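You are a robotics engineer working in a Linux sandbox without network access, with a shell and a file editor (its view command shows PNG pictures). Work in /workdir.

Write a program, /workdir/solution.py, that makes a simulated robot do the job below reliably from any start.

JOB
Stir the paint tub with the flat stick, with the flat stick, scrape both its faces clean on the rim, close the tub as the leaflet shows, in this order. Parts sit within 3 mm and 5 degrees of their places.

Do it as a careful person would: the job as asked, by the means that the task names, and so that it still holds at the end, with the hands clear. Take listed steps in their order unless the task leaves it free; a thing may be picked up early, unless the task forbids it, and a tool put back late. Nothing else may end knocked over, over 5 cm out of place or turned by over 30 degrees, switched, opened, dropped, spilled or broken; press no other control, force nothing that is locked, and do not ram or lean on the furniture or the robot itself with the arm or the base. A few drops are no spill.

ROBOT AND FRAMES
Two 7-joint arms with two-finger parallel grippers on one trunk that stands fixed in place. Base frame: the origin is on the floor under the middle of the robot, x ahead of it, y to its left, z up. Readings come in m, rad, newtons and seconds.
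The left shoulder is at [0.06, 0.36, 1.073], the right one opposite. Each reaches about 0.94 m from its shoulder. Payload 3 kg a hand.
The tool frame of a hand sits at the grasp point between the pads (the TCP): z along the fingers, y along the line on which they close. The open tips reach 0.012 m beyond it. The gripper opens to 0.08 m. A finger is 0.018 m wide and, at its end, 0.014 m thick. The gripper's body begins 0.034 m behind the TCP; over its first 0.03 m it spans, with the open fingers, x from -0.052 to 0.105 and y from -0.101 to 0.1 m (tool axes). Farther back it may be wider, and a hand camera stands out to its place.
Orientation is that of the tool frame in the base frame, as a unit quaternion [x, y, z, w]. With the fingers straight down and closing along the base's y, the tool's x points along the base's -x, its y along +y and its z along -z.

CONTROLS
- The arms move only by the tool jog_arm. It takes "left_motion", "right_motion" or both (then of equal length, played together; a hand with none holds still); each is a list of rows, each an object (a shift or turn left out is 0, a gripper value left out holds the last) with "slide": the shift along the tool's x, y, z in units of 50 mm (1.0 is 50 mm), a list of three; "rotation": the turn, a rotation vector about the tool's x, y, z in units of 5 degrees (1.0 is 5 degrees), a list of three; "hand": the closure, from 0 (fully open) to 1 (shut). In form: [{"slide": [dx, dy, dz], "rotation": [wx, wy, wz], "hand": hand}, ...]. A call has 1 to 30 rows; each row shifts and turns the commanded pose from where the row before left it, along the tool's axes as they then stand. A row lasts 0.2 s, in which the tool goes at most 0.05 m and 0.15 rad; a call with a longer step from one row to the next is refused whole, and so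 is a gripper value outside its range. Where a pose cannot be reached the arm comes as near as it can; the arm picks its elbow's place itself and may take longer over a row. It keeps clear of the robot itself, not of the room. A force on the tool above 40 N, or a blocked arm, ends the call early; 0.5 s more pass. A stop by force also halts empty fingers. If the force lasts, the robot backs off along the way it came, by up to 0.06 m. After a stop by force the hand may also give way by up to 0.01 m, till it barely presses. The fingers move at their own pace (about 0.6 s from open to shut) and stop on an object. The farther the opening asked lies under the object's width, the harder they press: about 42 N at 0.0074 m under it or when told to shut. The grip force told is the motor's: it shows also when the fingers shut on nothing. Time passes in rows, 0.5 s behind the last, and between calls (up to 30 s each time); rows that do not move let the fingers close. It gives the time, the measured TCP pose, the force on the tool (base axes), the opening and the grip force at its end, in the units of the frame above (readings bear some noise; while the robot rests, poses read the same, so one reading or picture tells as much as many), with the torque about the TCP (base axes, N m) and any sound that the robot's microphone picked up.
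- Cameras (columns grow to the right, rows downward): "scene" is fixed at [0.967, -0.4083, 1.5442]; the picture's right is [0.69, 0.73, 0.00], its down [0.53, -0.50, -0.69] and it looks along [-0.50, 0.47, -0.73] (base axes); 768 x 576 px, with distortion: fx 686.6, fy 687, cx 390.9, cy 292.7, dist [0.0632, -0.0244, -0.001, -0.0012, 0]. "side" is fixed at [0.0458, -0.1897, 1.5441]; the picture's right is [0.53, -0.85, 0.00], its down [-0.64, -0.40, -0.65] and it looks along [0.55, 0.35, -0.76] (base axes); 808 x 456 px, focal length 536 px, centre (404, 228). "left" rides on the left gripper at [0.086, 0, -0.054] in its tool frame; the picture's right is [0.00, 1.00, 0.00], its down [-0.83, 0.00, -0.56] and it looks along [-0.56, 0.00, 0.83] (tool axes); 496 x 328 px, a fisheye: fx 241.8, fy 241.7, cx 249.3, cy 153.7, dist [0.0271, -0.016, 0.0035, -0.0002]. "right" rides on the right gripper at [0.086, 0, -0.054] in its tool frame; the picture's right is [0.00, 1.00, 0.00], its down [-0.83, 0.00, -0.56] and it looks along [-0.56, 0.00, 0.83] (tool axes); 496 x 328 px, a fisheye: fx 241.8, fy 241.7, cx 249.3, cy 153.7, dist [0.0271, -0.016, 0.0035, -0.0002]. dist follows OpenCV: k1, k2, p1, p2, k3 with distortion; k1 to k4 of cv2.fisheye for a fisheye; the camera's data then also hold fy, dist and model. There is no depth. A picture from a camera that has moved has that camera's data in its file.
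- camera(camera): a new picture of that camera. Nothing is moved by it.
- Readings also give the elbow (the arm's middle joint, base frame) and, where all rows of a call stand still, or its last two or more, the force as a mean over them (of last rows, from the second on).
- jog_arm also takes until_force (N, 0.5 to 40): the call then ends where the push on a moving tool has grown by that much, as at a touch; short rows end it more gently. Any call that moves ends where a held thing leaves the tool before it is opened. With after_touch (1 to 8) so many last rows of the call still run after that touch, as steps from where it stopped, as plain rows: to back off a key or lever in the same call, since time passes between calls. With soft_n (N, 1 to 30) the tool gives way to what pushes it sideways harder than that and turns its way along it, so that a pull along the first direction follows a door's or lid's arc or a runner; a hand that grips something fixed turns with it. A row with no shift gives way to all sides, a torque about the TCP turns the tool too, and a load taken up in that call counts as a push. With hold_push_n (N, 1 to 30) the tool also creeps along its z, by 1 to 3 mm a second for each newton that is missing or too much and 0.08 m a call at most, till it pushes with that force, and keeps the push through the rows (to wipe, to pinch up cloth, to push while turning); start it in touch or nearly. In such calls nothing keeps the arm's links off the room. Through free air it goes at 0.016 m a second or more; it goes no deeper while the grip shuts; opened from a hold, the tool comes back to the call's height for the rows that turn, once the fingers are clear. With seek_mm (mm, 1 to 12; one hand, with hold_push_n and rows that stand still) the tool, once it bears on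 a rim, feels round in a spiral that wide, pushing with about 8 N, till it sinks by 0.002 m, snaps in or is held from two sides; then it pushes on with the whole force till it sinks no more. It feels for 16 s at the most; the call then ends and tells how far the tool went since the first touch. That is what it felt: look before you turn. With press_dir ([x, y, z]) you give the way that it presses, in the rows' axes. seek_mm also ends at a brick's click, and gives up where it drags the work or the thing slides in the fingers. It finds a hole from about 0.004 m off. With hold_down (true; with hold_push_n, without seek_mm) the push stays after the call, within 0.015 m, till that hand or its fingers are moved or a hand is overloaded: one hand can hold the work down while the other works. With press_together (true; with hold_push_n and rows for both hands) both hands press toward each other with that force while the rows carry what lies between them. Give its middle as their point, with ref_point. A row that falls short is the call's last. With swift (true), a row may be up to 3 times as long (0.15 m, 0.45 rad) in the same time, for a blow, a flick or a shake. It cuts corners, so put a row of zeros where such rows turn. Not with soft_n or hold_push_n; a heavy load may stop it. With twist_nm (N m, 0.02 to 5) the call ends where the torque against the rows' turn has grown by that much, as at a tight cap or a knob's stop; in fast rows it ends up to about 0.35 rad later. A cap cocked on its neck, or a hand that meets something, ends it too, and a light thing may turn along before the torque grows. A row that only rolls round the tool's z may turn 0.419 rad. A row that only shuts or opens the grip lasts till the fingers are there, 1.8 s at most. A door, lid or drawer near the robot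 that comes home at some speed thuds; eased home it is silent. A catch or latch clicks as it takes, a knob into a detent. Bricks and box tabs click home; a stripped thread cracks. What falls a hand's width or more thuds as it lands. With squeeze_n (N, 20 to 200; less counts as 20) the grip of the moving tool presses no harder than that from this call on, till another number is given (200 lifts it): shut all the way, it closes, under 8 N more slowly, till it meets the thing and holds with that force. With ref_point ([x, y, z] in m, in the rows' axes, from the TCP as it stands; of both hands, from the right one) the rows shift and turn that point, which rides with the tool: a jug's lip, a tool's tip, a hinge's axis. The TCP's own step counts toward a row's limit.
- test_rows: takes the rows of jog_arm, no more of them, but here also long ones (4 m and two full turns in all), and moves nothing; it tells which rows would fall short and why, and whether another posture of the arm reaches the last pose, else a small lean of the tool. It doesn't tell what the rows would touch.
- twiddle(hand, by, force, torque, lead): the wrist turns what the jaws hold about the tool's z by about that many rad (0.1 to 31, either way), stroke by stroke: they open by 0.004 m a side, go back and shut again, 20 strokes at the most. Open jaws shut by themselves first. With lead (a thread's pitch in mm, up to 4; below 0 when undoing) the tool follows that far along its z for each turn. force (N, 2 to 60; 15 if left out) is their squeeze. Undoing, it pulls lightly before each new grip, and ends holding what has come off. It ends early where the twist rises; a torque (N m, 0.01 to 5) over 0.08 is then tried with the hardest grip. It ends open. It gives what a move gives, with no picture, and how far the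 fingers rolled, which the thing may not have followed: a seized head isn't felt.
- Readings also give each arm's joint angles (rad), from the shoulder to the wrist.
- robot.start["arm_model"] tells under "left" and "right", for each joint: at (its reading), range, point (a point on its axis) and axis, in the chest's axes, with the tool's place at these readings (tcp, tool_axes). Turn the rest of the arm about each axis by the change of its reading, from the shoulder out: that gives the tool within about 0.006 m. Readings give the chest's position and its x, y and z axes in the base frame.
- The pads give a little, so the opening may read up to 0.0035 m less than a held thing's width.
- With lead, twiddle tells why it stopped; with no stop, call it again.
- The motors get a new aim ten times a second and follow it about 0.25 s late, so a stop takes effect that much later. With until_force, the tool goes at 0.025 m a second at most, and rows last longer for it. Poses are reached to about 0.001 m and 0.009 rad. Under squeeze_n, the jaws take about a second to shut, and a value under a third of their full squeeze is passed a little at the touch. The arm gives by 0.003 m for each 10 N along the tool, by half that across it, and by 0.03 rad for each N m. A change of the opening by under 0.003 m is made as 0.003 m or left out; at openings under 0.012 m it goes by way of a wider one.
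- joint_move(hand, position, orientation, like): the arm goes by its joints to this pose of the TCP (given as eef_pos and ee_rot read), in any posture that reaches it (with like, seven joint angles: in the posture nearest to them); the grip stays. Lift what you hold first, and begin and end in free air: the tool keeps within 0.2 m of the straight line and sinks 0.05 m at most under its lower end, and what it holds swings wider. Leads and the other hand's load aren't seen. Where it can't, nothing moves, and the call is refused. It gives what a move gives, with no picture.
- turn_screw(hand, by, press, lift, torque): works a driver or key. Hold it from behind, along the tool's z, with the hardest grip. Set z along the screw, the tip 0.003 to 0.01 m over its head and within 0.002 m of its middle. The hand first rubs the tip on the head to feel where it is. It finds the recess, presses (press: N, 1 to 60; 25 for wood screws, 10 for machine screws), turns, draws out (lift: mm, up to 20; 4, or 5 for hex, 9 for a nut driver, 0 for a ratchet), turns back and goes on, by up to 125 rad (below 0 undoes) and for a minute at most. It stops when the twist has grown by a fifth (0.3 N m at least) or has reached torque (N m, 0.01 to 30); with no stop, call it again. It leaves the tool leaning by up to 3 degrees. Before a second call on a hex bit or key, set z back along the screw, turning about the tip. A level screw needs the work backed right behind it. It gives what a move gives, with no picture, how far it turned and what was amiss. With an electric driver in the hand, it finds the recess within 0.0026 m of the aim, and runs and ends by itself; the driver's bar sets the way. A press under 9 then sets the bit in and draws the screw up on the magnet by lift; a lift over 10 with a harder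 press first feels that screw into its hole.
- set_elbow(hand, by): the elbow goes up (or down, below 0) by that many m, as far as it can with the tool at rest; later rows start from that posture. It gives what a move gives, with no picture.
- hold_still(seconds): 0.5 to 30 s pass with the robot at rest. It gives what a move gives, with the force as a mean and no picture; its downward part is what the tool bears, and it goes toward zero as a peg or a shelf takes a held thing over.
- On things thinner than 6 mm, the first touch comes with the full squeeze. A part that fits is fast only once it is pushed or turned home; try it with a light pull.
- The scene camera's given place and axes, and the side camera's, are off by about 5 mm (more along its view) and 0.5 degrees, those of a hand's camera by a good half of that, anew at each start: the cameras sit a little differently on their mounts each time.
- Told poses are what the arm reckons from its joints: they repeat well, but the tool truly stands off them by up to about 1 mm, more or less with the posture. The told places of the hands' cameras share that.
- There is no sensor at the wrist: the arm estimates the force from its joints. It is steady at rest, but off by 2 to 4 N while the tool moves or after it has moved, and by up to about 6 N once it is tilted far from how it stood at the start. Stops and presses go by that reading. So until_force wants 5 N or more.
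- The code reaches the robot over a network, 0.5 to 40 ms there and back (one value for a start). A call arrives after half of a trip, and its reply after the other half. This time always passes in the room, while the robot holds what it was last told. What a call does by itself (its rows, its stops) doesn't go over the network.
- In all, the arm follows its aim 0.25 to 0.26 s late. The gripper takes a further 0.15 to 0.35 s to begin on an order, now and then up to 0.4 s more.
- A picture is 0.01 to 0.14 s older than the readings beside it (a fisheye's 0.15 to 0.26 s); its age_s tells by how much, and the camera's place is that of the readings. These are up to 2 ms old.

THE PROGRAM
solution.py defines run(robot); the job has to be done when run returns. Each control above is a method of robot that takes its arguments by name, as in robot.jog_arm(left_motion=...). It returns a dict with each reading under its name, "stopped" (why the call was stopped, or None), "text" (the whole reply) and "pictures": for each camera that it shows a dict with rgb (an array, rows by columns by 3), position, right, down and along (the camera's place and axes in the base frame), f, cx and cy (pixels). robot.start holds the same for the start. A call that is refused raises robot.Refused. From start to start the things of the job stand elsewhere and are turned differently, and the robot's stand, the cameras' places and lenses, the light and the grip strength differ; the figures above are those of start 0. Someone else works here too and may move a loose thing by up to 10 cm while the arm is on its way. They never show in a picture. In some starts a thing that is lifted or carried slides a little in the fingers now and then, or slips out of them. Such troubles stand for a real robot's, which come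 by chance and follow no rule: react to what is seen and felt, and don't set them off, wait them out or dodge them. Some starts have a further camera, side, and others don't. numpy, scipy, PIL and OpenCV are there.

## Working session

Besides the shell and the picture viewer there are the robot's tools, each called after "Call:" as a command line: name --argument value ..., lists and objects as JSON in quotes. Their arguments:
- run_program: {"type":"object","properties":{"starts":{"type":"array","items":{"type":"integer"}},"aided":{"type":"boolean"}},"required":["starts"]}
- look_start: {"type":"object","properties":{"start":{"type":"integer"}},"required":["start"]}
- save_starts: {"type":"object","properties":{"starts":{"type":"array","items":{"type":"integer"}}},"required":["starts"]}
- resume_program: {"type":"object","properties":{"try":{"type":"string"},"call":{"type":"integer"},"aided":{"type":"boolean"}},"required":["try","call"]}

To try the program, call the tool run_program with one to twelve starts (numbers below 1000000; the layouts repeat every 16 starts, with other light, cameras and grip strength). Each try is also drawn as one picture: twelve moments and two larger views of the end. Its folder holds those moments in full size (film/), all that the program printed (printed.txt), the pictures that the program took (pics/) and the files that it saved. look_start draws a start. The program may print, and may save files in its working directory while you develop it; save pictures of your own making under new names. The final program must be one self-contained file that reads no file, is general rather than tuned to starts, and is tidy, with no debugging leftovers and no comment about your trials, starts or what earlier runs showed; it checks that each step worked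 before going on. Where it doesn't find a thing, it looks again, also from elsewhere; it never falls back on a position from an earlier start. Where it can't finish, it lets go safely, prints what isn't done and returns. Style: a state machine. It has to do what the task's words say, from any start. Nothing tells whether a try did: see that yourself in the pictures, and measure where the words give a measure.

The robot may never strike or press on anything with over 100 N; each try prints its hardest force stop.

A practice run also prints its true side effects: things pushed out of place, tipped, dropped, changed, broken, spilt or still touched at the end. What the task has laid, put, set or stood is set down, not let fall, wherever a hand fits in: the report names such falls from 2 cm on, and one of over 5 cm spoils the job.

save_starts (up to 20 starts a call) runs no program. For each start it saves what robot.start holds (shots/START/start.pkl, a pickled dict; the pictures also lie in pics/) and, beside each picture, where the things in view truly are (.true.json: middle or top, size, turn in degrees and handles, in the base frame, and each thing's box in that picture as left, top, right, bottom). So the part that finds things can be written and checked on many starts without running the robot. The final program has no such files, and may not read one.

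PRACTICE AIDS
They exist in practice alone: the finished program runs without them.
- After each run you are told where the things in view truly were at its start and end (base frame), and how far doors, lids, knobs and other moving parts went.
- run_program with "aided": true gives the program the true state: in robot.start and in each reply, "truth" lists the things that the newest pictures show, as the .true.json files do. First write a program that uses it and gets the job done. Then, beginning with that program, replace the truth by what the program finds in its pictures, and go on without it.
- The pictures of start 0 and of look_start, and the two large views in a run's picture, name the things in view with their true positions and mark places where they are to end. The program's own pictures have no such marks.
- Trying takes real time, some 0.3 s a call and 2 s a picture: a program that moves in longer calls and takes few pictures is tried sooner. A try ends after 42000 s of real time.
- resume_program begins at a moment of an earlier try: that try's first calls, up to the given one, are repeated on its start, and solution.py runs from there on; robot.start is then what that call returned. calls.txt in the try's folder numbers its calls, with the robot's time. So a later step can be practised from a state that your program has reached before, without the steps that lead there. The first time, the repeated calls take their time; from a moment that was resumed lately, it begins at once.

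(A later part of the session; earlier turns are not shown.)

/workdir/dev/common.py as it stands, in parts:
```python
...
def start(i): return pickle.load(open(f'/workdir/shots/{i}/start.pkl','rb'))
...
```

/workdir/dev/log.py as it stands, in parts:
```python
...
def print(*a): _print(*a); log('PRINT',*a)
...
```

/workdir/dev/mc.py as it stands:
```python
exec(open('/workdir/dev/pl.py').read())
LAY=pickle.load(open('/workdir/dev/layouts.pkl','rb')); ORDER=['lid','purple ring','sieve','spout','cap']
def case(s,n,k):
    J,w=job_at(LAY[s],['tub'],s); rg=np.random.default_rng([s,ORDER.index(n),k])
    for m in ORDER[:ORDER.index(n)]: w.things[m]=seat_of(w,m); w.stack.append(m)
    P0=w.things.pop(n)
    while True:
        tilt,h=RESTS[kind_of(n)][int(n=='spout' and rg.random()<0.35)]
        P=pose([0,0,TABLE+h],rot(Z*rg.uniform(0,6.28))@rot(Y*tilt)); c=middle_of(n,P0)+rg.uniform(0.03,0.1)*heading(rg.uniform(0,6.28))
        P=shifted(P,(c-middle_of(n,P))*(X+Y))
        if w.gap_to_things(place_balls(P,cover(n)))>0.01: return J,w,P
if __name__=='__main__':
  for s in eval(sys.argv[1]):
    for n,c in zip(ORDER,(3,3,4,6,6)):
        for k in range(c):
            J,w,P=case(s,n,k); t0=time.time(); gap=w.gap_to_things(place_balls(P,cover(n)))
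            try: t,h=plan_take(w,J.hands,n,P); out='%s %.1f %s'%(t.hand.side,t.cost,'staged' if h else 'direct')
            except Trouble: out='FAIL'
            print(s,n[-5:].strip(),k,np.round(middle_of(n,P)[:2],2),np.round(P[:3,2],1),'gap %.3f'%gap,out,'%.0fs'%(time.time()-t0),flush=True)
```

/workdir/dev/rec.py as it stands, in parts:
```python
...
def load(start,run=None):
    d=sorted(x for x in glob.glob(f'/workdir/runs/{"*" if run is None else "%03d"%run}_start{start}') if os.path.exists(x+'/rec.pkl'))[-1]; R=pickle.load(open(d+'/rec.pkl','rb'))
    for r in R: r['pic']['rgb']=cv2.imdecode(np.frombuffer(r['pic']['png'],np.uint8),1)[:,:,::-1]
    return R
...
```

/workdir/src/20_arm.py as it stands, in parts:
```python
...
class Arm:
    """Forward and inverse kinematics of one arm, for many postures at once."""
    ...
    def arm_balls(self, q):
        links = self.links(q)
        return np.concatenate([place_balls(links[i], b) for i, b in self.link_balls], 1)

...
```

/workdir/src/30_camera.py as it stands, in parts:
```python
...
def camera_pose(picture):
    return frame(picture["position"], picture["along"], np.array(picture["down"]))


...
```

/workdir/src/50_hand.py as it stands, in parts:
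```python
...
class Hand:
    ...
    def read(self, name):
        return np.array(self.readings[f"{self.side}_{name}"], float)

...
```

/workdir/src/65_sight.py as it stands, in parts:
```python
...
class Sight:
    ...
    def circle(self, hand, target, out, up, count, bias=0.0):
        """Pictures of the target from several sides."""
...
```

```bash
cd /workdir && cat src/70_plan.py
```

```text
# ---------------------------------------------------------------- choosing grasps and ways

# grip: height over the part's foot of the grasp for fitting it; waist: that of the grasp for shifting it on the table;
# width: across the grasp; support: what it goes onto; seat: height of its foot over the tub's floor once fitted;
# entry: how far over the seat it can first touch; skew: how far the jaws may stand askew to fetch it, lying,
# out of a tight spot. In the order of the leaflet.
Part = namedtuple("Part", "grip waist width support seat entry clicks skew")
PARTS = {
    "lid": Part(0.027, 0.027, 0.035, "tub", 0.072, 0.009, True, 0.0),
    "ring": Part(0.0132, 0.0132, 0.048, "lid", 0.0825, 0.031, False, 0.0),
    "sieve": Part(0.034, 0.019, 0.03, "lid", 0.091, 0.023, False, 20 * DEG),
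    "spout": Part(0.016, 0.014, 0.041, "lid", 0.101, 0.013, True, 31 * DEG),
    "cap": Part(0.018, 0.0105, 0.017, "spout", 0.137, 0.016, True, 90 * DEG),
}
JAW_ROOM = 0.014
BACK = pose([0, 0, -0.05])
LIFT = 0.07 * Z
STICK_GRIP, STICK_LAST_GRIP, STICK_OPENING = 0.172, 0.196, 0.036
STIR_RADIUS, STIR_CLEARANCE = 0.026, 0.01
SCRAPE_LEAN, SCRAPE_RADIUS, LONG_STROKE, SHORT_STROKE = 42 * DEG, 0.049, 0.09, 0.052
SWINGS = np.arange(-240, 241, 20) * DEG

# grasp: the tool in the thing's frame; aside: how far to the side the hand begins its way in and ends its way out.
Take = namedtuple("Take", "cost hand grasp opening posture aside")


def part_of(name):
    return PARTS[kind_of(name)]


def square_grasp(name, lean):
    """The tool, in the part's frame, when it holds the part by its sides at this lean from its axis."""
    return frame(part_of(name).grip * Z, -Z, Y) @ spin(np.multiply.outer(lean, Y))


def rate_grasps(hand, name, places, G, opening, bias, aside=0.0):
    """A Take for each pair of a place of the part and a tool pose, which is raised till the fingers clear the table."""
    opening, aside = np.broadcast_to(opening, len(G)), np.broadcast_to(aside, (len(G), 3))
    rise = np.maximum(0.002 - hand.world.gap_to_table(place_balls(G, finger_balls(opening))), 0)
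    up = Z - G[:, :3, 1] * G[:, 2:3, 1]
    G = shifted(G, up * (rise / np.maximum(up[:, 2], 0.1))[:, None])
    local = inv(places) @ G
    palm = place_balls(local, HAND_BALLS)
    fits = (distance_to(name, pose(), palm[..., :3]) - palm[..., 3]).min(1) > 0.004
    from_above = (G[:, 2, 2] < -0.5) & (np.abs(G[:, 2, 1]) < 0.45)
    sound = np.flatnonzero(fits & from_above & (rise < 0.009 + 0.005 * np.abs(G[:, 2, 0])))
    bias = bias + 4 * np.abs(G[:, 2, 1])
    cost, q = np.full(len(G), np.inf), np.zeros((len(G), 7))
    if len(sound):
        ways = np.stack([shifted(G @ BACK, aside), G, shifted(G, LIFT + aside)], 1)[sound]
        touching = hand.world.stack if places[..., 2, 3].min() > TABLE + TUB_HEIGHT / 2 else ()
        cost[sound], q[sound] = hand.rate(ways, opening[sound], touching, bias=bias[sound])
    return [Take(c, hand, *rest) for c, *rest in zip(cost, local, opening, q, aside)]


def cheapest(takes):
    return min((take for take in takes if take and np.isfinite(take.cost)), key=lambda take: take.cost, default=None)


def turned(P, step):
    """The pose P turned all round the vertical through its origin."""
    return np.array([pose(P[:3, 3], rot(Z * a * DEG) @ P[:3, :3]) for a in range(0, 360, step)])


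def seat_of(world, name):
    part = part_of(name)
    return pose([*world.things[part.support][:2, 3], world.things["tub"][2, 3] + part.seat])


def plan_placing(hand, name, places, in_hand, touching=()):
    """For each place: the cost and the posture for bringing the held part there and leaving it."""
    T = places @ inv(in_hand)
    ways = np.stack([shifted(T, LIFT), shifted(T, 0.002 * Z), T @ BACK], 1)
    return hand.rate(ways, part_of(name).width + JAW_ROOM, touching)


def plan_fitting(hand, name, in_hand):
    """Cost, pose of the part and posture for bringing the held part to its seat."""
    places = turned(seat_of(hand.world, name), 15)
    cost, q = plan_placing(hand, name, places, in_hand, hand.world.stack)
    best = cost.argmin()
    return cost[best], places[best], q[best]


def plan_direct(hands, name, places):
    """For each place of the part: the best grasp from which it can be fitted, or None."""
    tilt = angle(places[0][:3, 2], Z)
    leans = [a for a in np.arange(-90, 91, 10) * DEG if abs(abs(a) - tilt) < 61 * DEG]
    options = [[] for _ in places]
    for hand in hands:
        after = {a: plan_fitting(hand, name, inv(square_grasp(name, a)))[0] + 0.8 * a ** 2 for a in leans}
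        grid = [(i, a, turn) for i in range(len(places)) for a in leans if np.isfinite(after[a])
                for turn in np.arange(0, 360, 15) * DEG]
        if grid:
            index, lean, turn = map(np.array, zip(*grid))
            G = places[index] @ spin(np.outer(turn, Z)) @ square_grasp(name, lean)
            bias = np.array([after[a] for a in lean])
            for i, take in zip(index, rate_grasps(hand, name, places[index], G, part_of(name).width + JAW_ROOM, bias)):
                options[i].append(take)
    return [cheapest(found) for found in options]


def loose_takes(hands, name, P, stray=0):
    """Grasps, square or askew, that are good enough to carry the part to another place on the table.

    They come from a grid or, with stray=1, from anywhere between its points and with ways in and out that lean.
    """
    part = part_of(name)
    yaw, roll, lean, along = (a.ravel() for a in np.meshgrid(
        np.arange(0, 360, 10) * DEG, np.arange(-24, 25, 8) * DEG, np.arange(-50, 51, 10) * DEG, [-0.004, 0, 0.004]))
    chance = stray * hands[0].random.uniform(-1, 1, (len(yaw), 5))
    yaw, lean, aside = yaw + 5 * DEG * chance[:, 0], lean + 5 * DEG * chance[:, 1], 0.02 * (X + Y) * chance[:, 2:]
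    R = (rot(np.outer(yaw + yaw_of(P), Z)) @ frame(0 * Z, -Z, Y)[:3, :3]
         @ rot(np.outer(roll, X)) @ rot(np.outer(lean, Y)))
    skew = np.arcsin(np.minimum(np.abs(R[:, :, 1] @ P[:3, 2]), 1))
    keep = skew <= part.skew + 1e-3
    G = pose(P[:3, 3] + np.outer(part.waist + along, P[:3, 2]), R)[keep]
    opening = part.width + JAW_ROOM + 0.006 * np.sin(skew[keep]) + 0.004 * np.sin(2 * skew[keep])
    bias = 1.5 * np.sin(2 * skew[keep]) + 0.4 * lean[keep] ** 2 + 40 * np.abs(along[keep])
    takes = [take for hand in hands for take in rate_grasps(hand, name, P, G, opening, bias, aside[keep])]
    return sorted((take for take in takes if np.isfinite(take.cost)), key=lambda take: take.cost)


def free_spots(world):
    """Roomy places on the table; whatever lies between two things that stood on it is on it too."""
    spots = np.unique(np.round([a + s * (b - a) for a, b in itertools.combinations(world.footholds, 2)
                                for s in np.linspace(0, 1, 7)], 2), axis=0)
    room = np.minimum(world.gap_to_things(np.array([[[x, y, TABLE + 0.03, 0.0]] for x, y in spots])), 0.1)
    chosen = []
    for k in np.argsort(0.25 * np.maximum(spots[:, 0] - 0.6, 0) - room):
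        if room[k] > 0.04 and len(chosen) < 6 and all(norm(spots[k] - spot) > 0.07 for spot in chosen):
            chosen.append(spots[k])
    return chosen


def handy_places(world, hands, name, P):
    """Places on the table from which the part, now lying as at P, can be taken and fitted; with their costs."""
    tilt, height = RESTS[kind_of(name)][0] if P[2, 2] < 0.9 else (0.0, 0.0)
    places = [Q for x, y in free_spots(world) for Q in turned(pose([x, y, TABLE + height], rot(Y * tilt)), 30)]
    takes = plan_direct(hands, name, np.array(places)) if places else []
    return sorted([(take.cost, Q) for take, Q in zip(takes, places) if take], key=lambda item: item[0])[:30]


def plan_laying(hand, name, in_hand, handy):
    """Cost, pose of the part and posture for laying the held part down at one of the handy places."""
    if not handy:
        return np.inf, None, None
    x, y, _ = inv(in_hand)[:3, 2]
    rolls = pose(), spin(-Z * math.atan2(y, x))  # The second brings the hand on top of a lying part.
    after, places = map(np.array, zip(*((cost, place @ roll) for cost, place in handy for roll in rolls)))
    cost, q = plan_placing(hand, name, places, in_hand)
    best = (cost + after).argmin()
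    return cost[best] + after[best], places[best], q[best]


def plan_take(world, hands, name, P):
    """The best grasp of a part, and handy places for it if it has to be laid down and taken anew."""
    direct = plan_direct(hands, name, P[None])[0]
    if direct and direct.cost < 3:
        return direct, None
    handy, staged = handy_places(world, hands, name, P), None
    for stray in (0, 1, 1, 1, 1):
        for take in loose_takes(hands, name, P, stray)[:60]:
            if staged is None or take.cost + 2 < staged.cost:
                laying = plan_laying(take.hand, name, inv(take.grasp), handy)[0]
                staged = cheapest([staged, take._replace(cost=take.cost + laying + 1.5)])
        best = cheapest([direct, staged])
        if best:
            return best, (handy if best is staged else None)
    raise OutOfReach(f"no hand can take the {name} where it lies")


def upright(point, yaw):
    return pose(point, rot(Z * yaw))


def out_of_vessel(world, S):
    """Poses of the stick from where it leans at S up the middle of its vessel and clear of the rim."""
    vessel = min(VESSELS, key=lambda name: norm((world.things[name] - S)[:2, 3]))
    floor = world.things[vessel][:3, 3]
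    raised = upright([*floor[:2], S[2, 3] + 0.02], yaw_of(S))
    return [S, shifted(between(S, raised, 0.15), 0.002 * Z), raised, upright([*floor[:2], TABLE + 0.118], yaw_of(S))]


def into_glass(world, home, yaw):
    """Poses of the stick at this yaw from over the glass to leaning in it, as nearly as may be like it did at home."""
    turn = yaw - yaw_of(home)
    flips = round(turn / math.pi) * math.pi
    return out_of_vessel(world, upright(world.things["glass"][:3, 3], turn - flips) @ home @ spin(Z * flips))[::-1]


def over_tub(world, yaw, height=0.112):
    return upright(world.things["tub"][:3, 3] + height * Z, yaw)


def swing(A, B, yaws):
    """Upright poses from A to B while the stick turns from the first yaw to the second."""
    return [upright(A[:3, 3] + s * (B[:3, 3] - A[:3, 3]), yaws[0] + s * (yaws[1] - yaws[0]))
            for s in np.linspace(0, 1, 6)[1:]]


def stir_circle(world, yaw, count):
    middle = over_tub(world, yaw, STIR_CLEARANCE)
    return [shifted(middle, STIR_RADIUS * heading(2 * math.pi * k / count)) for k in range(count)]


def stroke(world, yaw, face, length):
    """Poses of the stick for one scrape: into the tub, near the rim, against it, drawn up past its tip, and away."""
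    R = rot(Z * yaw) @ rot(-X * face * SCRAPE_LEAN)
    outward = face * heading(yaw + math.pi / 2)
    rim = world.things["tub"][:3, 3] + TUB_HEIGHT * Z

    def on_rim(radius, above_tip):
        return pose(rim + radius * outward - above_tip * R[:, 2], R)

    return [on_rim(0.012, 0.01), on_rim(SCRAPE_RADIUS - 0.011, length), on_rim(SCRAPE_RADIUS, length),
            on_rim(SCRAPE_RADIUS, -0.006), shifted(on_rim(0.02, -0.006), 0.015 * Z)]


def stick_work(world, face):
    """The chief poses, for each yaw of the stick, of stirring (face 0) or of scraping a face (1, -1)."""
    return lambda yaw: [over_tub(world, yaw),
                        *(stroke(world, yaw, face, LONG_STROKE)[1:4] if face else stir_circle(world, yaw, 4))]


def plan_swing(hand, in_hand, lead, posture, work, turns=SWINGS):
    """The cost of the easiest of these turns of the stick between the poses in lead and the work, and its yaw then."""
    start = yaw_of(lead[-1])
    ways = np.array([[*lead, *swing(lead[-1], work(yaw)[0], (start, yaw)), *work(yaw)[1:]] for yaw in start + turns])
    cost = hand.rate(ways @ inv(in_hand), 0.002, start=posture)[0] + 0.1 * np.abs(turns)
    return cost.min(), start + turns[cost.argmin()]


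def plan_stick_grasp(world, hands, S, home):
    """The best grasp of the stick's top by its faces, with all the work that follows in mind; or None."""
    lead, best = out_of_vessel(world, S), None
    works = [stick_work(world, face) for face in (1, -1, 0)] + [functools.partial(into_glass, world, home)]
    for lean in np.array([0, 15, 30, 45, 60]) * DEG:
        local = np.array([frame(STICK_GRIP * Z, -Z, side * Y) @ spin(Y * way) for side in (1, -1)
                          for way in {lean, -lean}])
        ways = np.array([[S @ g @ BACK, *(np.array(lead) @ g)] for g in local])
        for hand in hands:
            for cost, q, g in zip(*hand.rate(ways, STICK_OPENING), local):
                for work in works:
                    if np.isfinite(cost):
                        cost += plan_swing(hand, inv(g), lead, q, work)[0] / 2
                best = cheapest([best, Take(cost + 0.8 * lean ** 2, hand, g, STICK_OPENING, q, 0 * X)])
        if best and best.cost < 0.6 + 0.8 * (lean + 15 * DEG) ** 2:
            break
    return best


def plan_stick(world, hands, S, home):
    """A grasp of the stick at S, and its pose once gripped: if need be, the closing jaws twist it a little."""
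    for twist in (0, 20, -20, 35, -35):
        gripped = S @ spin(Z * twist * DEG)
        take = plan_stick_grasp(world, hands, gripped, home)
        if take:
            return take, gripped
    raise OutOfReach("no hand can work the stick from where it stands")
```

```bash
cd /workdir && cat src/80_job.py; ls runs | tail -12; ls runs/036_*83* runs/036_*83*/film
```

```text
# ---------------------------------------------------------------- the job

STIR, SCRAPE, PUT_BACK = "stir the paint", "scrape the stick", "put the stick back"
STIR_TURNS = 14
# The long strokes dip the stick's tip again, so short ones follow.
STROKES = [(face, length) for length in (LONG_STROKE, SHORT_STROKE, SHORT_STROKE) for face in (1, -1)]
TRIES_A_STEP = 8


class Job:
    """The state machine. Each state is a method that gives the next state, or None at the end."""

    def __init__(self, robot):
        self.world = World()
        readings = dict(robot.start)
        self.hands = [Hand(robot, side, self.world, readings) for side in ("left", "right")]
        self.hands[0].other, self.hands[1].other = self.hands[::-1]
        self.sight = Sight(self.world, self.hands)
        self.todo = [STIR, SCRAPE, PUT_BACK, *PARTS]
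        self.surveyed = False
        self.hand = self.hands[0]
        self.strokes = []
        self.handy = self.taken_from = self.stick_home = None
        self.missing = False
        self.tries = 0

    def run(self):
        state = self.survey
        while state:
            try:
                state = state()
            except Trouble as trouble:
                print(f"Trying again: {trouble}.")
                self.tries += 1
                self.missing |= isinstance(trouble, Missing)
                state = self.recover if self.tries < TRIES_A_STEP else self.give_up

    def done(self):
        self.todo.pop(0)
        self.tries = 0
        return self.decide

    def fitted(self):
        name = self.todo[0]
        self.world.things[name] = seat_of(self.world, name)
        self.world.stack.append(name)
        return self.done()

    # -- states: choosing

    def survey(self):
        for hand in self.hands:
            hand.park()
        self.todo[self.todo.index("ring")] = self.sight.survey()
        self.surveyed = True
        return self.take_stick

    def decide(self):
        if not self.surveyed:
            return self.survey
        if not self.todo:
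            return self.finish
        if not self.hand.load:
            return self.review
        if self.missing:
            return self.find_vessels
        if self.hand.load == "stick":
            return {STIR: self.stir, SCRAPE: self.scrape, PUT_BACK: self.put_stick_back}[self.todo[0]]
        return self.lay_part if self.handy else self.fit_part

    def review(self):
        lost = self.sight.review()
        self.missing = False
        if self.todo[0] == PUT_BACK and "stick" not in lost and self.stick_is_in_glass():
            self.done()
        return self.take_stick if self.todo[0] in (STIR, SCRAPE, PUT_BACK) else self.take_part

    def find_vessels(self):
        aim, posture = self.hand.aim, self.hand.joints
        self.sight.review(VESSELS)
        self.missing = False
        self.hand.travel(aim, posture)
        return self.decide

    # -- states: the stick

    def take_stick(self):
        self.sight.inspect_stick()
        S = self.world.things["stick"]
        if self.stick_home is None:
            self.stick_home = shifted(S, -self.world.things["glass"][:3, 3])
        with self.world.supposing("stick", None):
            take, S = plan_stick(self.world, self.hands, S, self.stick_home)
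        self.world.things["stick"] = S
        self.grasp("stick", take, 0.002)
        if self.todo[0] == PUT_BACK:  # It has fallen into the paint again.
            self.todo.insert(0, SCRAPE)
        self.strokes = list(STROKES)
        self.carry(*out_of_vessel(self.world, self.hand.held)[1:], step=0.012)
        return self.decide

    def stir(self):
        self.show_stick()
        if self.grip_height() > min(STICK_GRIP + 0.011 + 0.004 * self.tries, STICK_LAST_GRIP):
            return self.grip_anew
        yaw = self.swing_stick(stick_work(self.world, 0))
        self.sight.find_again(self.hand, "tub")
        middle, circle = over_tub(self.world, yaw, STIR_CLEARANCE), stir_circle(self.world, yaw, 14)
        if self.hand.feel(middle @ inv(self.hand.in_hand), 8, 0.005):
            raise Missing("the stick met something on its way into the paint")
        self.carry(*circle * STIR_TURNS, middle, step=0.03)
        self.carry(over_tub(self.world, yaw), step=0.012)
        if pale_share(self.world, self.hand.look()) > 0.02:
            raise Trouble("the paint is not even yet")
        return self.done()

    def scrape(self):
        if not self.strokes:
            return self.check_stick
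        face, length = self.strokes[0]
        self.show_stick()
        if self.grip_height() > STICK_LAST_GRIP:
            return self.grip_anew
        yaw = self.swing_stick(stick_work(self.world, face))
        self.sight.find_again(self.hand, "tub")
        inside, near, against, past, away = stroke(self.world, yaw, face, length)
        self.carry(inside, step=0.012)
        if self.hand.feel(near @ inv(self.hand.in_hand), 10, 0.005):
            raise Missing("the stick met something on its way into the tub")
        self.carry(against, past, away, step=0.006)
        self.strokes.pop(0)
        self.carry(over_tub(self.world, yaw))
        return self.scrape

    def check_stick(self):
        if any(wet_share(self.show_stick((face,)), self.hand.held) > 0.2 for face in (1, -1)):
            self.strokes = list(STROKES)
            raise Trouble("the stick is not clean yet")
        return self.done()

    def grip_anew(self):
        self.stand_stick_in_glass()
        self.tries += 1
        return self.decide

    def put_stick_back(self):
        self.stand_stick_in_glass()
        return self.review

    # -- states: the parts

    def take_part(self):
        name = self.todo[0]
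        self.sight.inspect_part(name)
        P = self.world.things[name]
        with self.world.supposing(name, None):
            take, self.handy = plan_take(self.world, self.hands, name, P)
        self.grasp(name, take, part_of(name).width)
        self.hand.glide(shifted(self.hand.pose, LIFT + take.aside), step=0.015)
        return self.decide

    def lay_part(self):
        hand, name = self.hand, self.hand.load
        self.sight.check_part(hand)
        cost, place, posture = plan_laying(hand, name, hand.in_hand, self.handy)
        if not np.isfinite(cost):
            self.handy = None
            raise Trouble(f"no place to lay the {name} down")
        hand.travel(shifted(place @ inv(hand.in_hand), LIFT), posture)
        self.carry(shifted(place, 0.025 * Z), step=0.015)
        hand.feel(shifted(place @ inv(hand.in_hand), -0.002 * Z), 5, 0.002)
        self.release(hand.grip + JAW_ROOM)
        self.handy = None
        self.tries += 1
        return self.decide if self.tries < TRIES_A_STEP else self.give_up

    def fit_part(self):
        hand, name = self.hand, self.hand.load
        self.sight.check_part(hand)
        cost, seat, posture = plan_fitting(hand, name, hand.in_hand)
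        if np.isfinite(cost):
            hand.travel(shifted(seat @ inv(hand.in_hand), LIFT), posture)
            seat = self.line_up(seat)
            hand.clicked = False
            if self.lower(seat):
                if part_of(name).clicks:
                    self.press()
                self.release(hand.grip + JAW_ROOM)
                return self.check_fit
        if self.tries % 2 or not np.isfinite(cost):
            self.handy = [*handy_places(self.world, self.hands, name, self.taken_from), (5.0, self.taken_from)]
        raise Trouble(f"the {name} does not go in from this grasp")

    def check_fit(self):
        name = self.todo[0]
        if self.hand.clicked:
            return self.fitted()
        if not self.sight.sits(self.hand, name, seat_of(self.world, name)):
            raise Trouble(f"the {name} does not sit in its place")
        return self.push_home if part_of(name).clicks else self.fitted()

    def push_home(self):
        hand, name = self.hand, self.todo[0]
        height, radius = PROFILES[name][-1]
        over = frame(seat_of(self.world, name)[:3, 3] + (height + FINGERTIP + 0.03) * Z, -Z)
        hand.jaws(radius if name in RIMS else 0)
        if not hand.go(turned(over, 30)):
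            raise Trouble(f"the {hand.side} hand cannot get over the {name}")
        if not hand.feel(shifted(hand.aim, -0.038 * Z), 8, 0.003):
            raise Trouble(f"the {name} is not on the tub")
        self.press()
        hand.glide(hand.aim @ BACK, step=0.012)
        if not hand.clicked:
            raise Trouble(f"the {name} does not click home")
        return self.fitted()

    # -- states: trouble and the end

    def recover(self):
        hand = self.hand
        if hand.load and not hand.holds():
            hand.load = self.handy = None
        self.retreat()
        return self.decide

    def finish(self):
        for hand in self.hands:
            hand.park()
        print("The paint is stirred, the stick is scraped and the tub is closed.")

    def give_up(self):
        print("Not done:", ", ".join(f"fit the {step}" if kind_of(step) in PARTS else step for step in self.todo))
        for move in (self.retreat, self.put_away, self.set_down, *(hand.park for hand in self.hands)):
            with contextlib.suppress(Trouble):
                move()

    # -- shared moves

    def carry(self, *places, step=0.025):
        """Moves the held thing through these poses."""
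        self.hand.glide(*(np.array(places) @ inv(self.hand.in_hand)), step=step)

    def grasp(self, name, take, width):
        hand = self.hand = take.hand
        hand.other.park()
        hand.jaws(take.opening)
        hand.travel(shifted(self.world.things[name] @ take.grasp @ BACK, take.aside), take.posture)
        for left in (0.5, 0):
            self.sight.find_again(hand, name)
            G = self.world.things[name] @ take.grasp
            if hand.feel(between(G, shifted(G @ BACK, take.aside), left), 8, 0.005) and apart(hand.pose, G)[0] > 0.003:
                raise Trouble(f"the {hand.side} hand met something on its way to the {name}")
        hand.settle(G)
        hand.jaws(0)
        if not 0.4 * width < hand.width < width + 0.012:
            hand.jaws(take.opening)
            raise Trouble(f"the {hand.side} hand did not get the {name}")
        hand.load, hand.grip, hand.opening, hand.in_hand = name, hand.width, hand.width, inv(take.grasp)
        self.taken_from = self.world.things.pop(name)

    def release(self, opening):
        hand = self.hand
        self.world.things[hand.load] = self.hand.held
        hand.load = None
        hand.jaws(opening)
        hand.glide(hand.aim @ BACK, step=0.012)

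    def retreat(self):
        """Gets the working hand clear of things, as far as the arm can, and the other hand out of its way."""
        hand = self.hand
        for each in self.hands:
            each.aim = each.pose
        if hand.load:
            clear = TABLE + (0.118 if hand.load == "stick" else 0.19)
            engaged = any(norm((self.world.things[name] - hand.held)[:2, 3]) < 0.06 for name in VESSELS)
            up = Z if engaged else hand.way_up(hand.joints)
            hand.send([shifted(hand.pose, max(clear - hand.held[2, 3], 0) * up)], 0.012)
            hand.other.park()
        elif self.world.gap(place_balls(hand.pose, finger_balls(hand.width))) < 0.06:
            hand.jaws(min(max(hand.opening, hand.width + JAW_ROOM), OPEN))
            hand.send([hand.pose @ BACK], 0.012)
            hand.call("hold_still", seconds=3)

    def put_away(self):
        """Brings what the hand holds to the glass, or to a free spot on the table, turned as it is."""
        hand = self.hand
        if hand.load == "stick":
            self.stand_stick_in_glass()
        elif hand.load:
            spots = np.array([[*spot, TABLE + 0.1] for spot in free_spots(self.world)]).reshape(-1, 3)
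            hand.go(pose(spots, hand.pose[:3, :3]))

    def set_down(self):
        hand = self.hand
        if hand.load:
            hand.feel(shifted(hand.pose, (TABLE - hand.pose[2, 3]) * Z), 6, 0.005)
            self.release(hand.grip + JAW_ROOM)

    def grip_height(self):
        return inv(self.hand.in_hand)[2, 3]

    def stick_is_in_glass(self):
        S, G = self.world.things["stick"], self.world.things["glass"]
        return norm((S - G)[:2, 3]) < 0.025 and S[2, 2] > 0.9

    def swing_stick(self, work, turns=SWINGS):
        """Brings the stick, upright, to where the work begins, by the easiest of the turns. Gives its yaw."""
        now = self.hand.held
        cost, yaw = plan_swing(self.hand, self.hand.in_hand, [now], self.hand.joints, work, turns)
        if not np.isfinite(cost):
            raise OutOfReach("the stick cannot be worked from this grasp")
        self.carry(*swing(now, work(yaw)[0], (yaw_of(now), yaw)))
        return yaw

    def show_stick(self, faces=(1, -1)):
        """Turns the stick over the tub till the other hand sees one of these faces. Gives the picture."""
        views = self.sight.watch_stick(self.hand, faces)
        for _ in range(3):
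            if views:
                return views[0]
            now = self.hand.held
            toward = unit((self.hand.other.arm.shoulder - now[:3, 3]) * (X + Y))
            facing = np.max([face * heading(yaw_of(now) + SWINGS + math.pi / 2) @ toward for face in faces], 0)
            turns = SWINGS[(facing > 0.5) & (np.abs(SWINGS) > 0.5)]
            self.swing_stick(lambda yaw: [over_tub(self.world, yaw, 0.14)], turns)
            views = self.sight.watch_stick(self.hand, faces)
        raise Trouble("the other hand gets no view of the stick")

    def stand_stick_in_glass(self):
        hand, way_in = self.hand, functools.partial(into_glass, self.world, self.stick_home)
        try:
            yaw = self.swing_stick(way_in, yaw_of(self.stick_home) - yaw_of(hand.held) + np.arange(-2, 3) * math.pi)
        except OutOfReach:
            yaw = self.swing_stick(way_in)
        self.sight.watch_stick(hand)
        self.sight.find_again(hand, "glass")
        way = way_in(yaw)
        self.carry(way[0], step=0.012)
        if hand.feel(way[1] @ inv(hand.in_hand), 7, 0.005):
            raise Missing("the stick met something on its way into the glass")
        hand.feel(way[2] @ inv(hand.in_hand), 7, 0.005)
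        self.release(STICK_OPENING)

    def line_up(self, seat):
        """Brings the held part to just over its seat, looking at both on the way. Gives the seat as found."""
        hand, part, seen = self.hand, part_of(self.hand.load), False
        for _ in range(4):
            seen |= self.sight.find_seat(hand, part.support)
            seat = pose(seat_of(self.world, hand.load)[:3, 3], seat[:3, :3])
            hover = shifted(seat, (part.entry + 0.006) * Z)
            error = apart(hand.held, hover)[0]
            self.carry(hover, step=0.012)
            hand.settle(hover @ inv(hand.in_hand))
            if error < 0.001:
                break
        if not seen:
            self.sight.miss("tub")
        return seat

    def lower(self, seat):
        """Lets the held part down, feeling for the way in where it comes to rest too high. Tells whether it went in."""
        hand, part = self.hand, part_of(self.hand.load)

        def height():
            return hand.held[2, 3] - seat[2, 3]

        if not hand.feel(shifted(hand.aim, -(height() + 0.007) * Z), 8, 0.003):
            raise Missing(f"the {part.support} is not under the {hand.load}")
        if height() > 0.003 and not hand.clicked:
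            hand.jog([{}] * 5, hold_push_n=8, seek_mm=4, press_dir=(hand.aim[:3, :3].T @ -Z).tolist())
            hand.aim = hand.pose
            hand.feel(shifted(hand.aim, -(height() + 0.003) * Z), 8, 0.003)
        return hand.clicked or height() < min(part.entry - 0.005, 0.01)

    def press(self):
        """Pushes straight down, harder and harder, till there is a click."""
        hand = self.hand
        unloaded = hand.read("force")[2]
        for _ in range(14):
            if hand.clicked or hand.read("force")[2] - unloaded > 32:
                break
            if hand.send([shifted(hand.aim, -0.002 * Z)], 0.001)["stopped"]:
                break
        hand.send([shifted(hand.pose, -0.001 * Z)], 0.004)


def run(robot):
    Job(robot).run()
035_start34
035_start37
035_start42
035_start45
036_start81
036_start82
036_start83
036_start84
036_start85
036_start86
036_start87
036_start88
runs/036_start83:
calls.txt
film
film.png
log.txt
pics
printed.txt
rec.pkl
solution.py

runs/036_start83/film:
00_0s.png
01_43s.png
02_100s.png
03_140s.png
04_209s.png
05_264s.png
06_366s.png
07_453s.png
08_625s.png
09_857s.png
10_951s.png
11_1068s.png
```

```bash
cd /workdir && python3 -c "
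import pickle,numpy as np
s=pickle.load(open('shots/0/start.pkl','rb'))
np.set_printoptions(precision=3,suppress=True)
for side in ('left','right'):
    m=s['arm_model'][side]
    print(side); print(np.array(m['at'])); print(np.array(m['point'])); print(np.array(m['axis'])); print(np.array(m['range']).T)
"; cat dev/mk.sh; cat /tmp/r6.py | head -50; cat dev/hard.py | head -60
```

```text
left
[ 0.094 -0.337  0.075  2.351  0.028  1.126  0.152]
[[ 0.06   0.36   0.   ]
 [ 0.06   0.36   0.   ]
 [-0.044  0.37   0.298]
 [ 0.033  0.356  0.325]
 [ 0.41   0.296  0.235]
 [ 0.41   0.296  0.235]
 [ 0.497  0.283  0.128]]
[[ 0.     0.    -1.   ]
 [ 0.094  0.996  0.   ]
 [ 0.329 -0.031 -0.944]
 [ 0.164  0.986  0.025]
 [-0.892  0.137  0.43 ]
 [ 0.152  0.988 -0.   ]
 [ 0.     0.     1.   ]]
[[-2.862 -1.728 -2.862  0.105 -2.862 -0.576 -3.648]
 [ 2.862  1.728  2.862  3.037  2.862  3.124  2.077]]
right
[ 0.184 -0.289  0.156  2.398  0.054  1.031  0.313]
[[ 0.06  -0.36   0.   ]
 [ 0.06  -0.36   0.   ]
 [-0.029 -0.377  0.303]
 [ 0.046 -0.35   0.326]
 [ 0.399 -0.233  0.199]
 [ 0.399 -0.233  0.199]
 [ 0.483 -0.207  0.092]]
[[ 0.     0.     1.   ]
 [-0.183  0.983  0.   ]
 [-0.281 -0.052  0.958]
 [-0.327  0.944 -0.044]
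 [ 0.818  0.259 -0.514]
 [-0.301  0.954  0.002]
 [-0.001  0.002 -1.   ]]
[[-2.862 -1.728 -2.862  0.105 -2.862 -0.576 -3.648]
 [ 2.862  1.728  2.862  3.037  2.862  3.124  2.077]]
#!/bin/bash
cd /workdir; (cat src/*.py; sed -n '1,/^def absorb/p' dev/aid.py | head -n -1; cat dev/log.py "$@") > solution.py; python -c "import ast;ast.parse(open('/workdir/solution.py').read())"
exec(open('/workdir/dev/hard.py').read())
for s,n,k in [c for c in CASES if ' '.join(c) not in ('10 sieve 2','5 spout 4','13 spout 4','10 sieve 0','13 spout 3')][int(sys.argv[1])::2]:
    J,w,P,n=hard(s,n,k); t0=time.time()
    try:
        t,h=plan_take(w,J.hands,n,P); out='%s %.1f %s %s'%(t.hand.side,t.cost,'staged' if h else 'direct',np.round(t.aside[:2],3))
        w.things[n]=P; t.hand.opening=t.opening; out+=' route %s up %s'%(t.hand.route_to(t.posture) is not None,np.round(t.hand.way_up(t.posture),2)); del w.things[n]
    except Trouble: out='FAIL'
    print(s,n,k,np.round(middle_of(n,P)[:2],2),out,'%.0fs'%(time.time()-t0),flush=True)
__name__='x'
exec(open('/workdir/dev/mc.py').read())
CASES=[l.split() for l in open('/workdir/dev/hard.txt')]+[('69','spout','0'),('38','cap','0')]
def hard(s,n,k):
    s,k=int(s),int(k); n='purple ring' if n=='ring' else n
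    if s==69: R=load(69,27); J,w=job_at(R[83]['things'],['tub','lid','purple ring','sieve'],s,[T[:2,3] for T in R[12]['things'].values()]); P=w.things.pop(n)
    elif s==38: R=load(38,33); J,w=job_at(R[-1]['things'],['tub','lid','purple ring','sieve','spout'],s,[T[:2,3] for T in R[12]['things'].values()]); P=w.things.pop(n)
    else: J,w,P=case(s,n,k)
    return J,w,P,n
```

View /workdir/runs/036_start82/film.png

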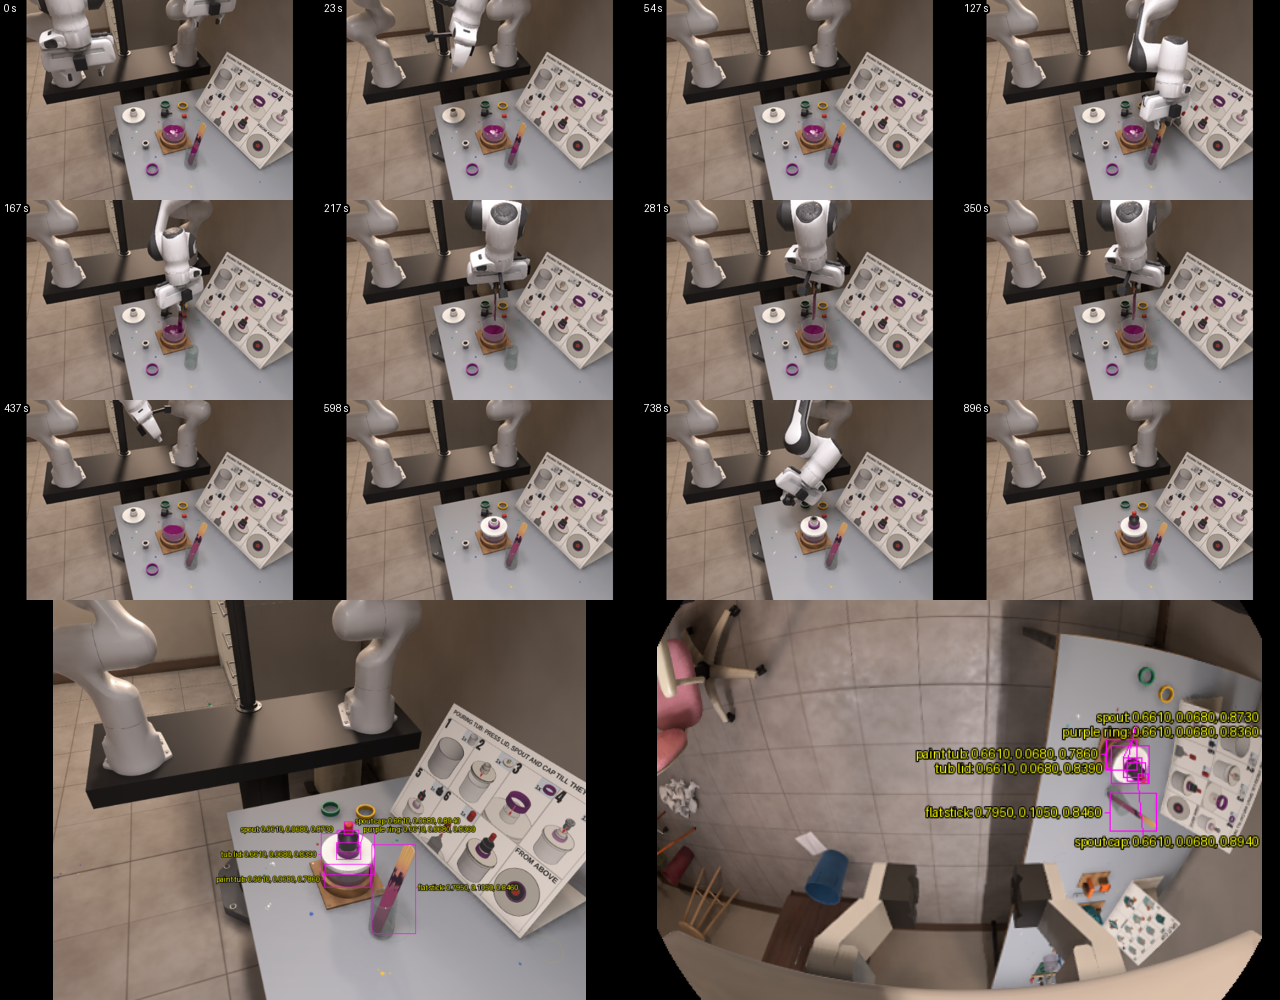

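```bash
cd /workdir && ls shots; for r in runs/036_start8*; do echo $r $(grep -c '"hand": "right"\|right_motion' $r/calls.txt) $(grep -c '"hand": "left"\|left_motion' $r/calls.txt); done; head -5 runs/036_start81/calls.txt; cat src/30_camera.py; cat dev/log.py
```

```text
0
1
10
11
12
13
14
15
2
3
4
5
6
7
79
8
9
runs/036_start81 0 0
runs/036_start82 0 0
runs/036_start83 0 0
runs/036_start84 0 0
runs/036_start85 0 0
runs/036_start86 0 0
runs/036_start87 0 0
runs/036_start88 0 0
1 1.8 s joint_move
2 4.1 s joint_move
3 6.4 s joint_move
4 7.8 s joint_move
5 8.8 s hold_still
# ---------------------------------------------------------------- the hands' cameras

def camera_pose(picture):
    return frame(picture["position"], picture["along"], np.array(picture["down"]))


class View:
    """One picture of a hand's fisheye camera. Its colour is brightness, redness and blueness, as logarithms."""

    def __init__(self, picture, hand):
        self.hand, self.told = hand, camera_pose(picture)
        self.grippers = [(each.pose, each.width) for each in (hand, hand.other) if each is hand or each.load]
        self.loads = {each.load: each.held for each in (hand, hand.other) if each.load}
        self.focal = np.array([picture["f"], picture["fy"]])
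        self.centre = np.array([picture["cx"], picture["cy"]])
        self.dist = picture["dist"]
        self.rgb = np.asarray(picture["rgb"], np.float32)
        self.tone = np.log(self.rgb + 25)
        logs = np.log(cv2.GaussianBlur(self.rgb, (0, 0), 0.8) + 8)
        self.colour = np.dstack([logs.max(-1), logs[..., 0] - logs[..., 1], logs[..., 2] - logs[..., 1]])

    @property
    def pose(self):
        return self.told @ self.hand.camera_error

    @property
    def eye(self):
        return self.pose[:3, 3]

    def project(self, points):
        c = (points - self.eye) @ self.pose[:3, :3]
        r = np.maximum(np.hypot(c[..., 0], c[..., 1]), 1e-9)
        t, k = np.minimum(np.arctan2(r, c[..., 2]), 1.5), self.dist
        bent = t * (1 + t ** 2 * (k[0] + t ** 2 * (k[1] + t ** 2 * (k[2] + t ** 2 * k[3]))))
        return c[..., :2] * (bent / r)[..., None] * self.focal + self.centre

    def sample(self, image, points):
        """The values of an image of this view where these points of the room are seen."""
        pixels = self.project(points).astype(np.float32).reshape(-1, 2)
        count = len(pixels)
        pixels = np.pad(pixels, ((0, -count % 1024), (0, 0))).reshape(-1, 1024, 2)
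        values = cv2.remap(image, pixels, None, cv2.INTER_LINEAR, borderMode=cv2.BORDER_REPLICATE)
        return values.reshape(-1, *image.shape[2:])[:count].reshape(points.shape[:-1] + image.shape[2:])

    def pixel_steps(self, points, tangents):
        """Shifts in the room that move points of a line by one pixel across it and along it."""
        ray = points - self.eye
        size = np.linalg.norm(ray, axis=-1, keepdims=True) / self.focal[0]
        across = unit(np.cross(ray, tangents))
        return across * size, unit(np.cross(across, ray)) * size

    def pad_lines(self):
        """Points and directions on the edges of the pads of this camera's own hand."""
        tool, opening = self.grippers[0]
        ends = apply(tool, np.vstack([(PAD_EDGES + opening / 2 * Y) * [1, side, 1] for side in (1, -1)]))
        return np.vstack(np.linspace(ends[:, 0], ends[:, 1], 3)), np.tile(ends[:, 1] - ends[:, 0], (3, 1))

    def shows(self, points):
        """Whether points lie in the picture and clear of the grippers."""
        pixels = self.project(points)
        seen = ((pixels > 4) & (pixels < np.array(self.rgb.shape[1::-1]) - 5)).all(-1)
        seen &= np.linalg.norm(pixels - self.centre, axis=-1) < 1.06 * self.focal[0]
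        for tool, opening in self.grippers:
            start, way = sight_lines(tool, points, self.eye)
            seen &= ~crosses_box(start, way, *PALM_BOX)
            for side, (low, high) in itertools.product(([1, 1, 1], [1, -1, 1]), FINGER_BOXES + opening / 2 * Y):
                seen &= ~crosses_box(start * side, way * side, low, high)
        return seen



import pickle as _pickle, traceback as _tb, time as _t, sys as _sys
REC=[]; _LOG=[]; _TRUTH={}; _JOB=[]; _print=print; _T0=_t.time()
def log(*a): _LOG.append(' '.join(map(str,a)))
def print(*a): _print(*a); log('PRINT',*a)
def _note(rep):
    for t in rep.get('truth',()):
        if t['name']=='leaflet':
            if t['centre'][0]<0.9: _TRUTH['leaflet']=true_pose(t)
        elif t['name'] in NAMES: _TRUTH[{'ring':'purple ring'}.get(NAMES[t['name']],NAMES[t['name']])]=true_pose(t)
def _err(n,P):
    if n not in _TRUTH or P is None: return ''
    T=_TRUTH[n]; a=angle(P[:3,2],T[:3,2])/DEG
    return 'err %s %.1fdeg'%(np.round((middle_of(n,P)-middle_of(n,T))*1000,1),a)
def _wrap(name):
    f=getattr(Job,name)
    def g(self,*a,**k):
        _JOB[:]=[self]; log('>',name,self.todo[:1],'t',self.hand.readings['time_s'],'real %.0f'%(_t.time()-_T0)); return f(self,*a,**k)
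    setattr(Job,name,g)
for _n in ('survey','review','take_stick','stir','scrape','check_stick','find_vessels','check_fit','push_home','grip_anew','put_stick_back','take_part','lay_part','fit_part','recover','finish','give_up'): _wrap(_n)
_grasp=Job.grasp
def _g(self,name,take,width):
    G=self.world.things[name]@take.grasp
    log('   take',take.hand.side,'cost %.2f'%take.cost,'lean',round(math.atan2(take.grasp[2,0],-take.grasp[2,2])/DEG),'skew',round(math.asin(min(1,abs(take.grasp[2,1])))/DEG),'roll',round(math.asin(G[2,1])/DEG),'staged' if self.handy else '')
    _grasp(self,name,take,width); log('   width',self.hand.width,'grip',self.hand.read('grasp_force'))
Job.grasp=_g
_call=Hand.call
def _c(self,control,**a):
    r=_call(self,control,**a)
    extra=[x for x in r['text'].split('\n') if x and not x.startswith(('left_','right_','time_s','chest','left joints','right joints'))]
    if r['stopped'] or extra: log('      %s t %.1f'%(self.side[0],r['time_s']),self.pose[:3,3],'F',self.read('force'),'w',self.width,str(r['stopped'])[:50] if r['stopped'] else '',[e[:160] for e in extra if not (r['stopped'] and r['stopped'] in e)] or '')
    return r
Hand.call=_c
def _look(self):
    self.call("hold_still",seconds=0.5); rep=self.robot.camera(camera=self.side); _note(rep); pic=dict(rep['pictures'][self.side]); v=View(pic,self)
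    f=_sys._getframe(1); chain=[]
    while f and len(chain)<12: chain.append(f.f_code.co_name); f=f.f_back
    tag=next((c for c in chain if c in('overview','inspect_stick','inspect_part','find_again','watch_stick','stir','sits','survey')),None) or ('find_seat' if 'find_seat' in chain else chain[0])
    pic['png']=cv2.imencode('.png',pic.pop('rgb')[:,:,::-1])[1].tobytes(); J=_JOB[0]; v.index=len(REC)
    REC.append(dict(tag=tag+' '+str(J.todo[0] if J.todo else ''),side=self.side,pic=pic,tool=self.pose,width=self.width,load=J.hand.load,in_hand=J.hand.in_hand,holder=J.hand.pose,truth=dict(_TRUTH),things=dict(self.world.things),errors={h.side:h.camera_error for h in J.hands},time=self.readings['time_s']))
    return v
Hand.look=_look
def _ix(views): return '#%d-%d'%(views[0].index,views[-1].index) if len(views)>1 else '#%d'%views[0].index if views else '#'
_fit=fit
def fit(world,views,name,*a,**k):
    P,s=_fit(world,views,name,*a,**k); log('      fit',_ix(views),name,'%.2f'%s,np.round(P[:3,3],4),_err(name,P)); return P,s
_so=Sight.settle_on
def _s(self,views,name,T,*a,**k):
    P,s=_so(self,views,name,T,*a,**k); log('      settle',_ix(views),name,'%.2f'%s,'moved',np.round((middle_of(name,P)-middle_of(name,T))*1000,1),'%.1fdeg'%(angle(P[:3,2],T[:3,2])/DEG),_err(name,P)); return P,s
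Sight.settle_on=_s
def _spy(name):
    f=globals()[name]
    def g(*a,**k):
        r=f(*a,**k); log('      '+name,'%.3f'%r); return r
    globals()[name]=g
for _n in ('pale_share','wet_share','hollowness'): _spy(_n)
_ws=Sight.watch_stick
def _w(self,hand,*a):
    r=_ws(self,hand,*a); G=inv(hand.in_hand); log('      stick grip',np.round(G[:3,3]*1000,1),'lean %.1f'%(math.atan2(G[2,0],-G[2,2])/DEG),'' if r else 'NO VIEW'); return r
Sight.watch_stick=_w
_cp=Sight.check_part
def _k(self,hand):
    T=hand.in_hand; v=_cp(self,hand); P=hand.pose@T; log('      held #%d was %.2f'%(v.index,match(self.world,[v],hand.load,P[None])[0]),_err(hand.load,P),'CHANGED %s %.0fdeg'%(np.round((hand.in_hand-T)[:3,3]*1000,1),apart(T,hand.in_hand)[1]/DEG) if hand.in_hand is not T else ''); return v
Sight.check_part=_k
_run=run
def run(robot):
    try: _run(robot)
    except Exception: print(_tb.format_exc())
    finally:
        _pickle.dump(REC,open('rec.pkl','wb')); open('log.txt','w').write('\n'.join(_LOG)+'\n')
```

```bash
cd /workdir && grep -c "take right" runs/036_start8*/log.txt; grep -B3 "take right" runs/036_start8*/log.txt | grep -v "fit\|settle" | head -30; cat > /tmp/ov.py <<'E'
import glob,pickle,sys
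exec(''.join(open(f).read() for f in sorted(glob.glob('/workdir/src/*.py'))))
tiles=[]
for s in (0,2,5,9):
    S=pickle.load(open(f'/workdir/shots/{s}/start.pkl','rb'))
    for cam in ('scene','side'):
        if cam not in S['pictures']: continue
        p=S['pictures'][cam]; im=np.ascontiguousarray(np.asarray(p['rgb'],np.uint8)[:,:,::-1])
        C=camera_pose(p)
        for side in ('left','right'):
            a=Arm(S['arm_model'][side],np.array(S['chest position'])); q=np.array(S[side+'_joint angles'])
            B=a.arm_balls(q)[0]
            for i,b in enumerate(B):
                c=(b[:3]-C[:3,3])@C[:3,:3]
                if c[2]<0.1: continue
                u=c[:2]/c[2]*p['f']+[p['cx'],p['cy']]
                cv2.circle(im,tuple(int(x) for x in u),int(b[3]/c[2]*p['f']),(0,0,255) if i>=len(B)-3 else (0,255,0),1)
        tiles.append(cv2.resize(im,(640,420)))
tiles=tiles[:4]
cv2.imwrite('/workdir/my/ov.png',np.vstack([np.hstack(tiles[:2]),np.hstack(tiles[2:4])]))
E
python3 /tmp/ov.py
```

```text
runs/036_start81/log.txt:3
runs/036_start82/log.txt:3
runs/036_start83/log.txt:2
runs/036_start84/log.txt:2
runs/036_start85/log.txt:3
runs/036_start86/log.txt:3
runs/036_start87/log.txt:4
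runs/036_start88/log.txt:4
runs/036_start81/log.txt-> take_part ['purple ring'] t 474.4 real 2370
runs/036_start81/log.txt:   take right cost 0.01 lean 0 skew 0 roll 0 
--
runs/036_start81/log.txt-> take_part ['sieve'] t 531.4 real 2438
runs/036_start81/log.txt:   take right cost 0.00 lean 0 skew 0 roll 0 
--
runs/036_start81/log.txt-> take_part ['spout'] t 577.3 real 2498
runs/036_start81/log.txt:   take right cost 0.62 lean -50 skew 0 roll 0 
--
runs/036_start82/log.txt-> take_part ['purple ring'] t 521.6 real 2151
runs/036_start82/log.txt:   take right cost 0.01 lean 0 skew 0 roll 0 
--
runs/036_start82/log.txt-> take_part ['spout'] t 641.0 real 2281
runs/036_start82/log.txt:   take right cost 2.94 lean -100 skew 0 roll 0 staged
--
runs/036_start82/log.txt-      hollowness 0.671
runs/036_start82/log.txt-      hollowness 0.155
runs/036_start82/log.txt:   take right cost 2.19 lean -26 skew 90 roll 0 staged
--
runs/036_start83/log.txt-> take_part ['lid'] t 569.9 real 2672
runs/036_start83/log.txt:   take right cost 0.00 lean 0 skew 0 roll 0 
--
runs/036_start83/log.txt-> take_part ['purple ring'] t 632.1 real 2750
runs/036_start83/log.txt:   take right cost 0.02 lean 0 skew 0 roll 0 
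--
runs/036_start84/log.txt-> take_part ['sieve'] t 536.3 real 2417
runs/036_start84/log.txt:   take right cost 0.12 lean -10 skew 0 roll 0 
--
runs/036_start84/log.txt-> take_part ['spout'] t 595.0 real 2529
runs/036_start84/log.txt:   take right cost 1.05 lean -40 skew 0 roll 0 
```

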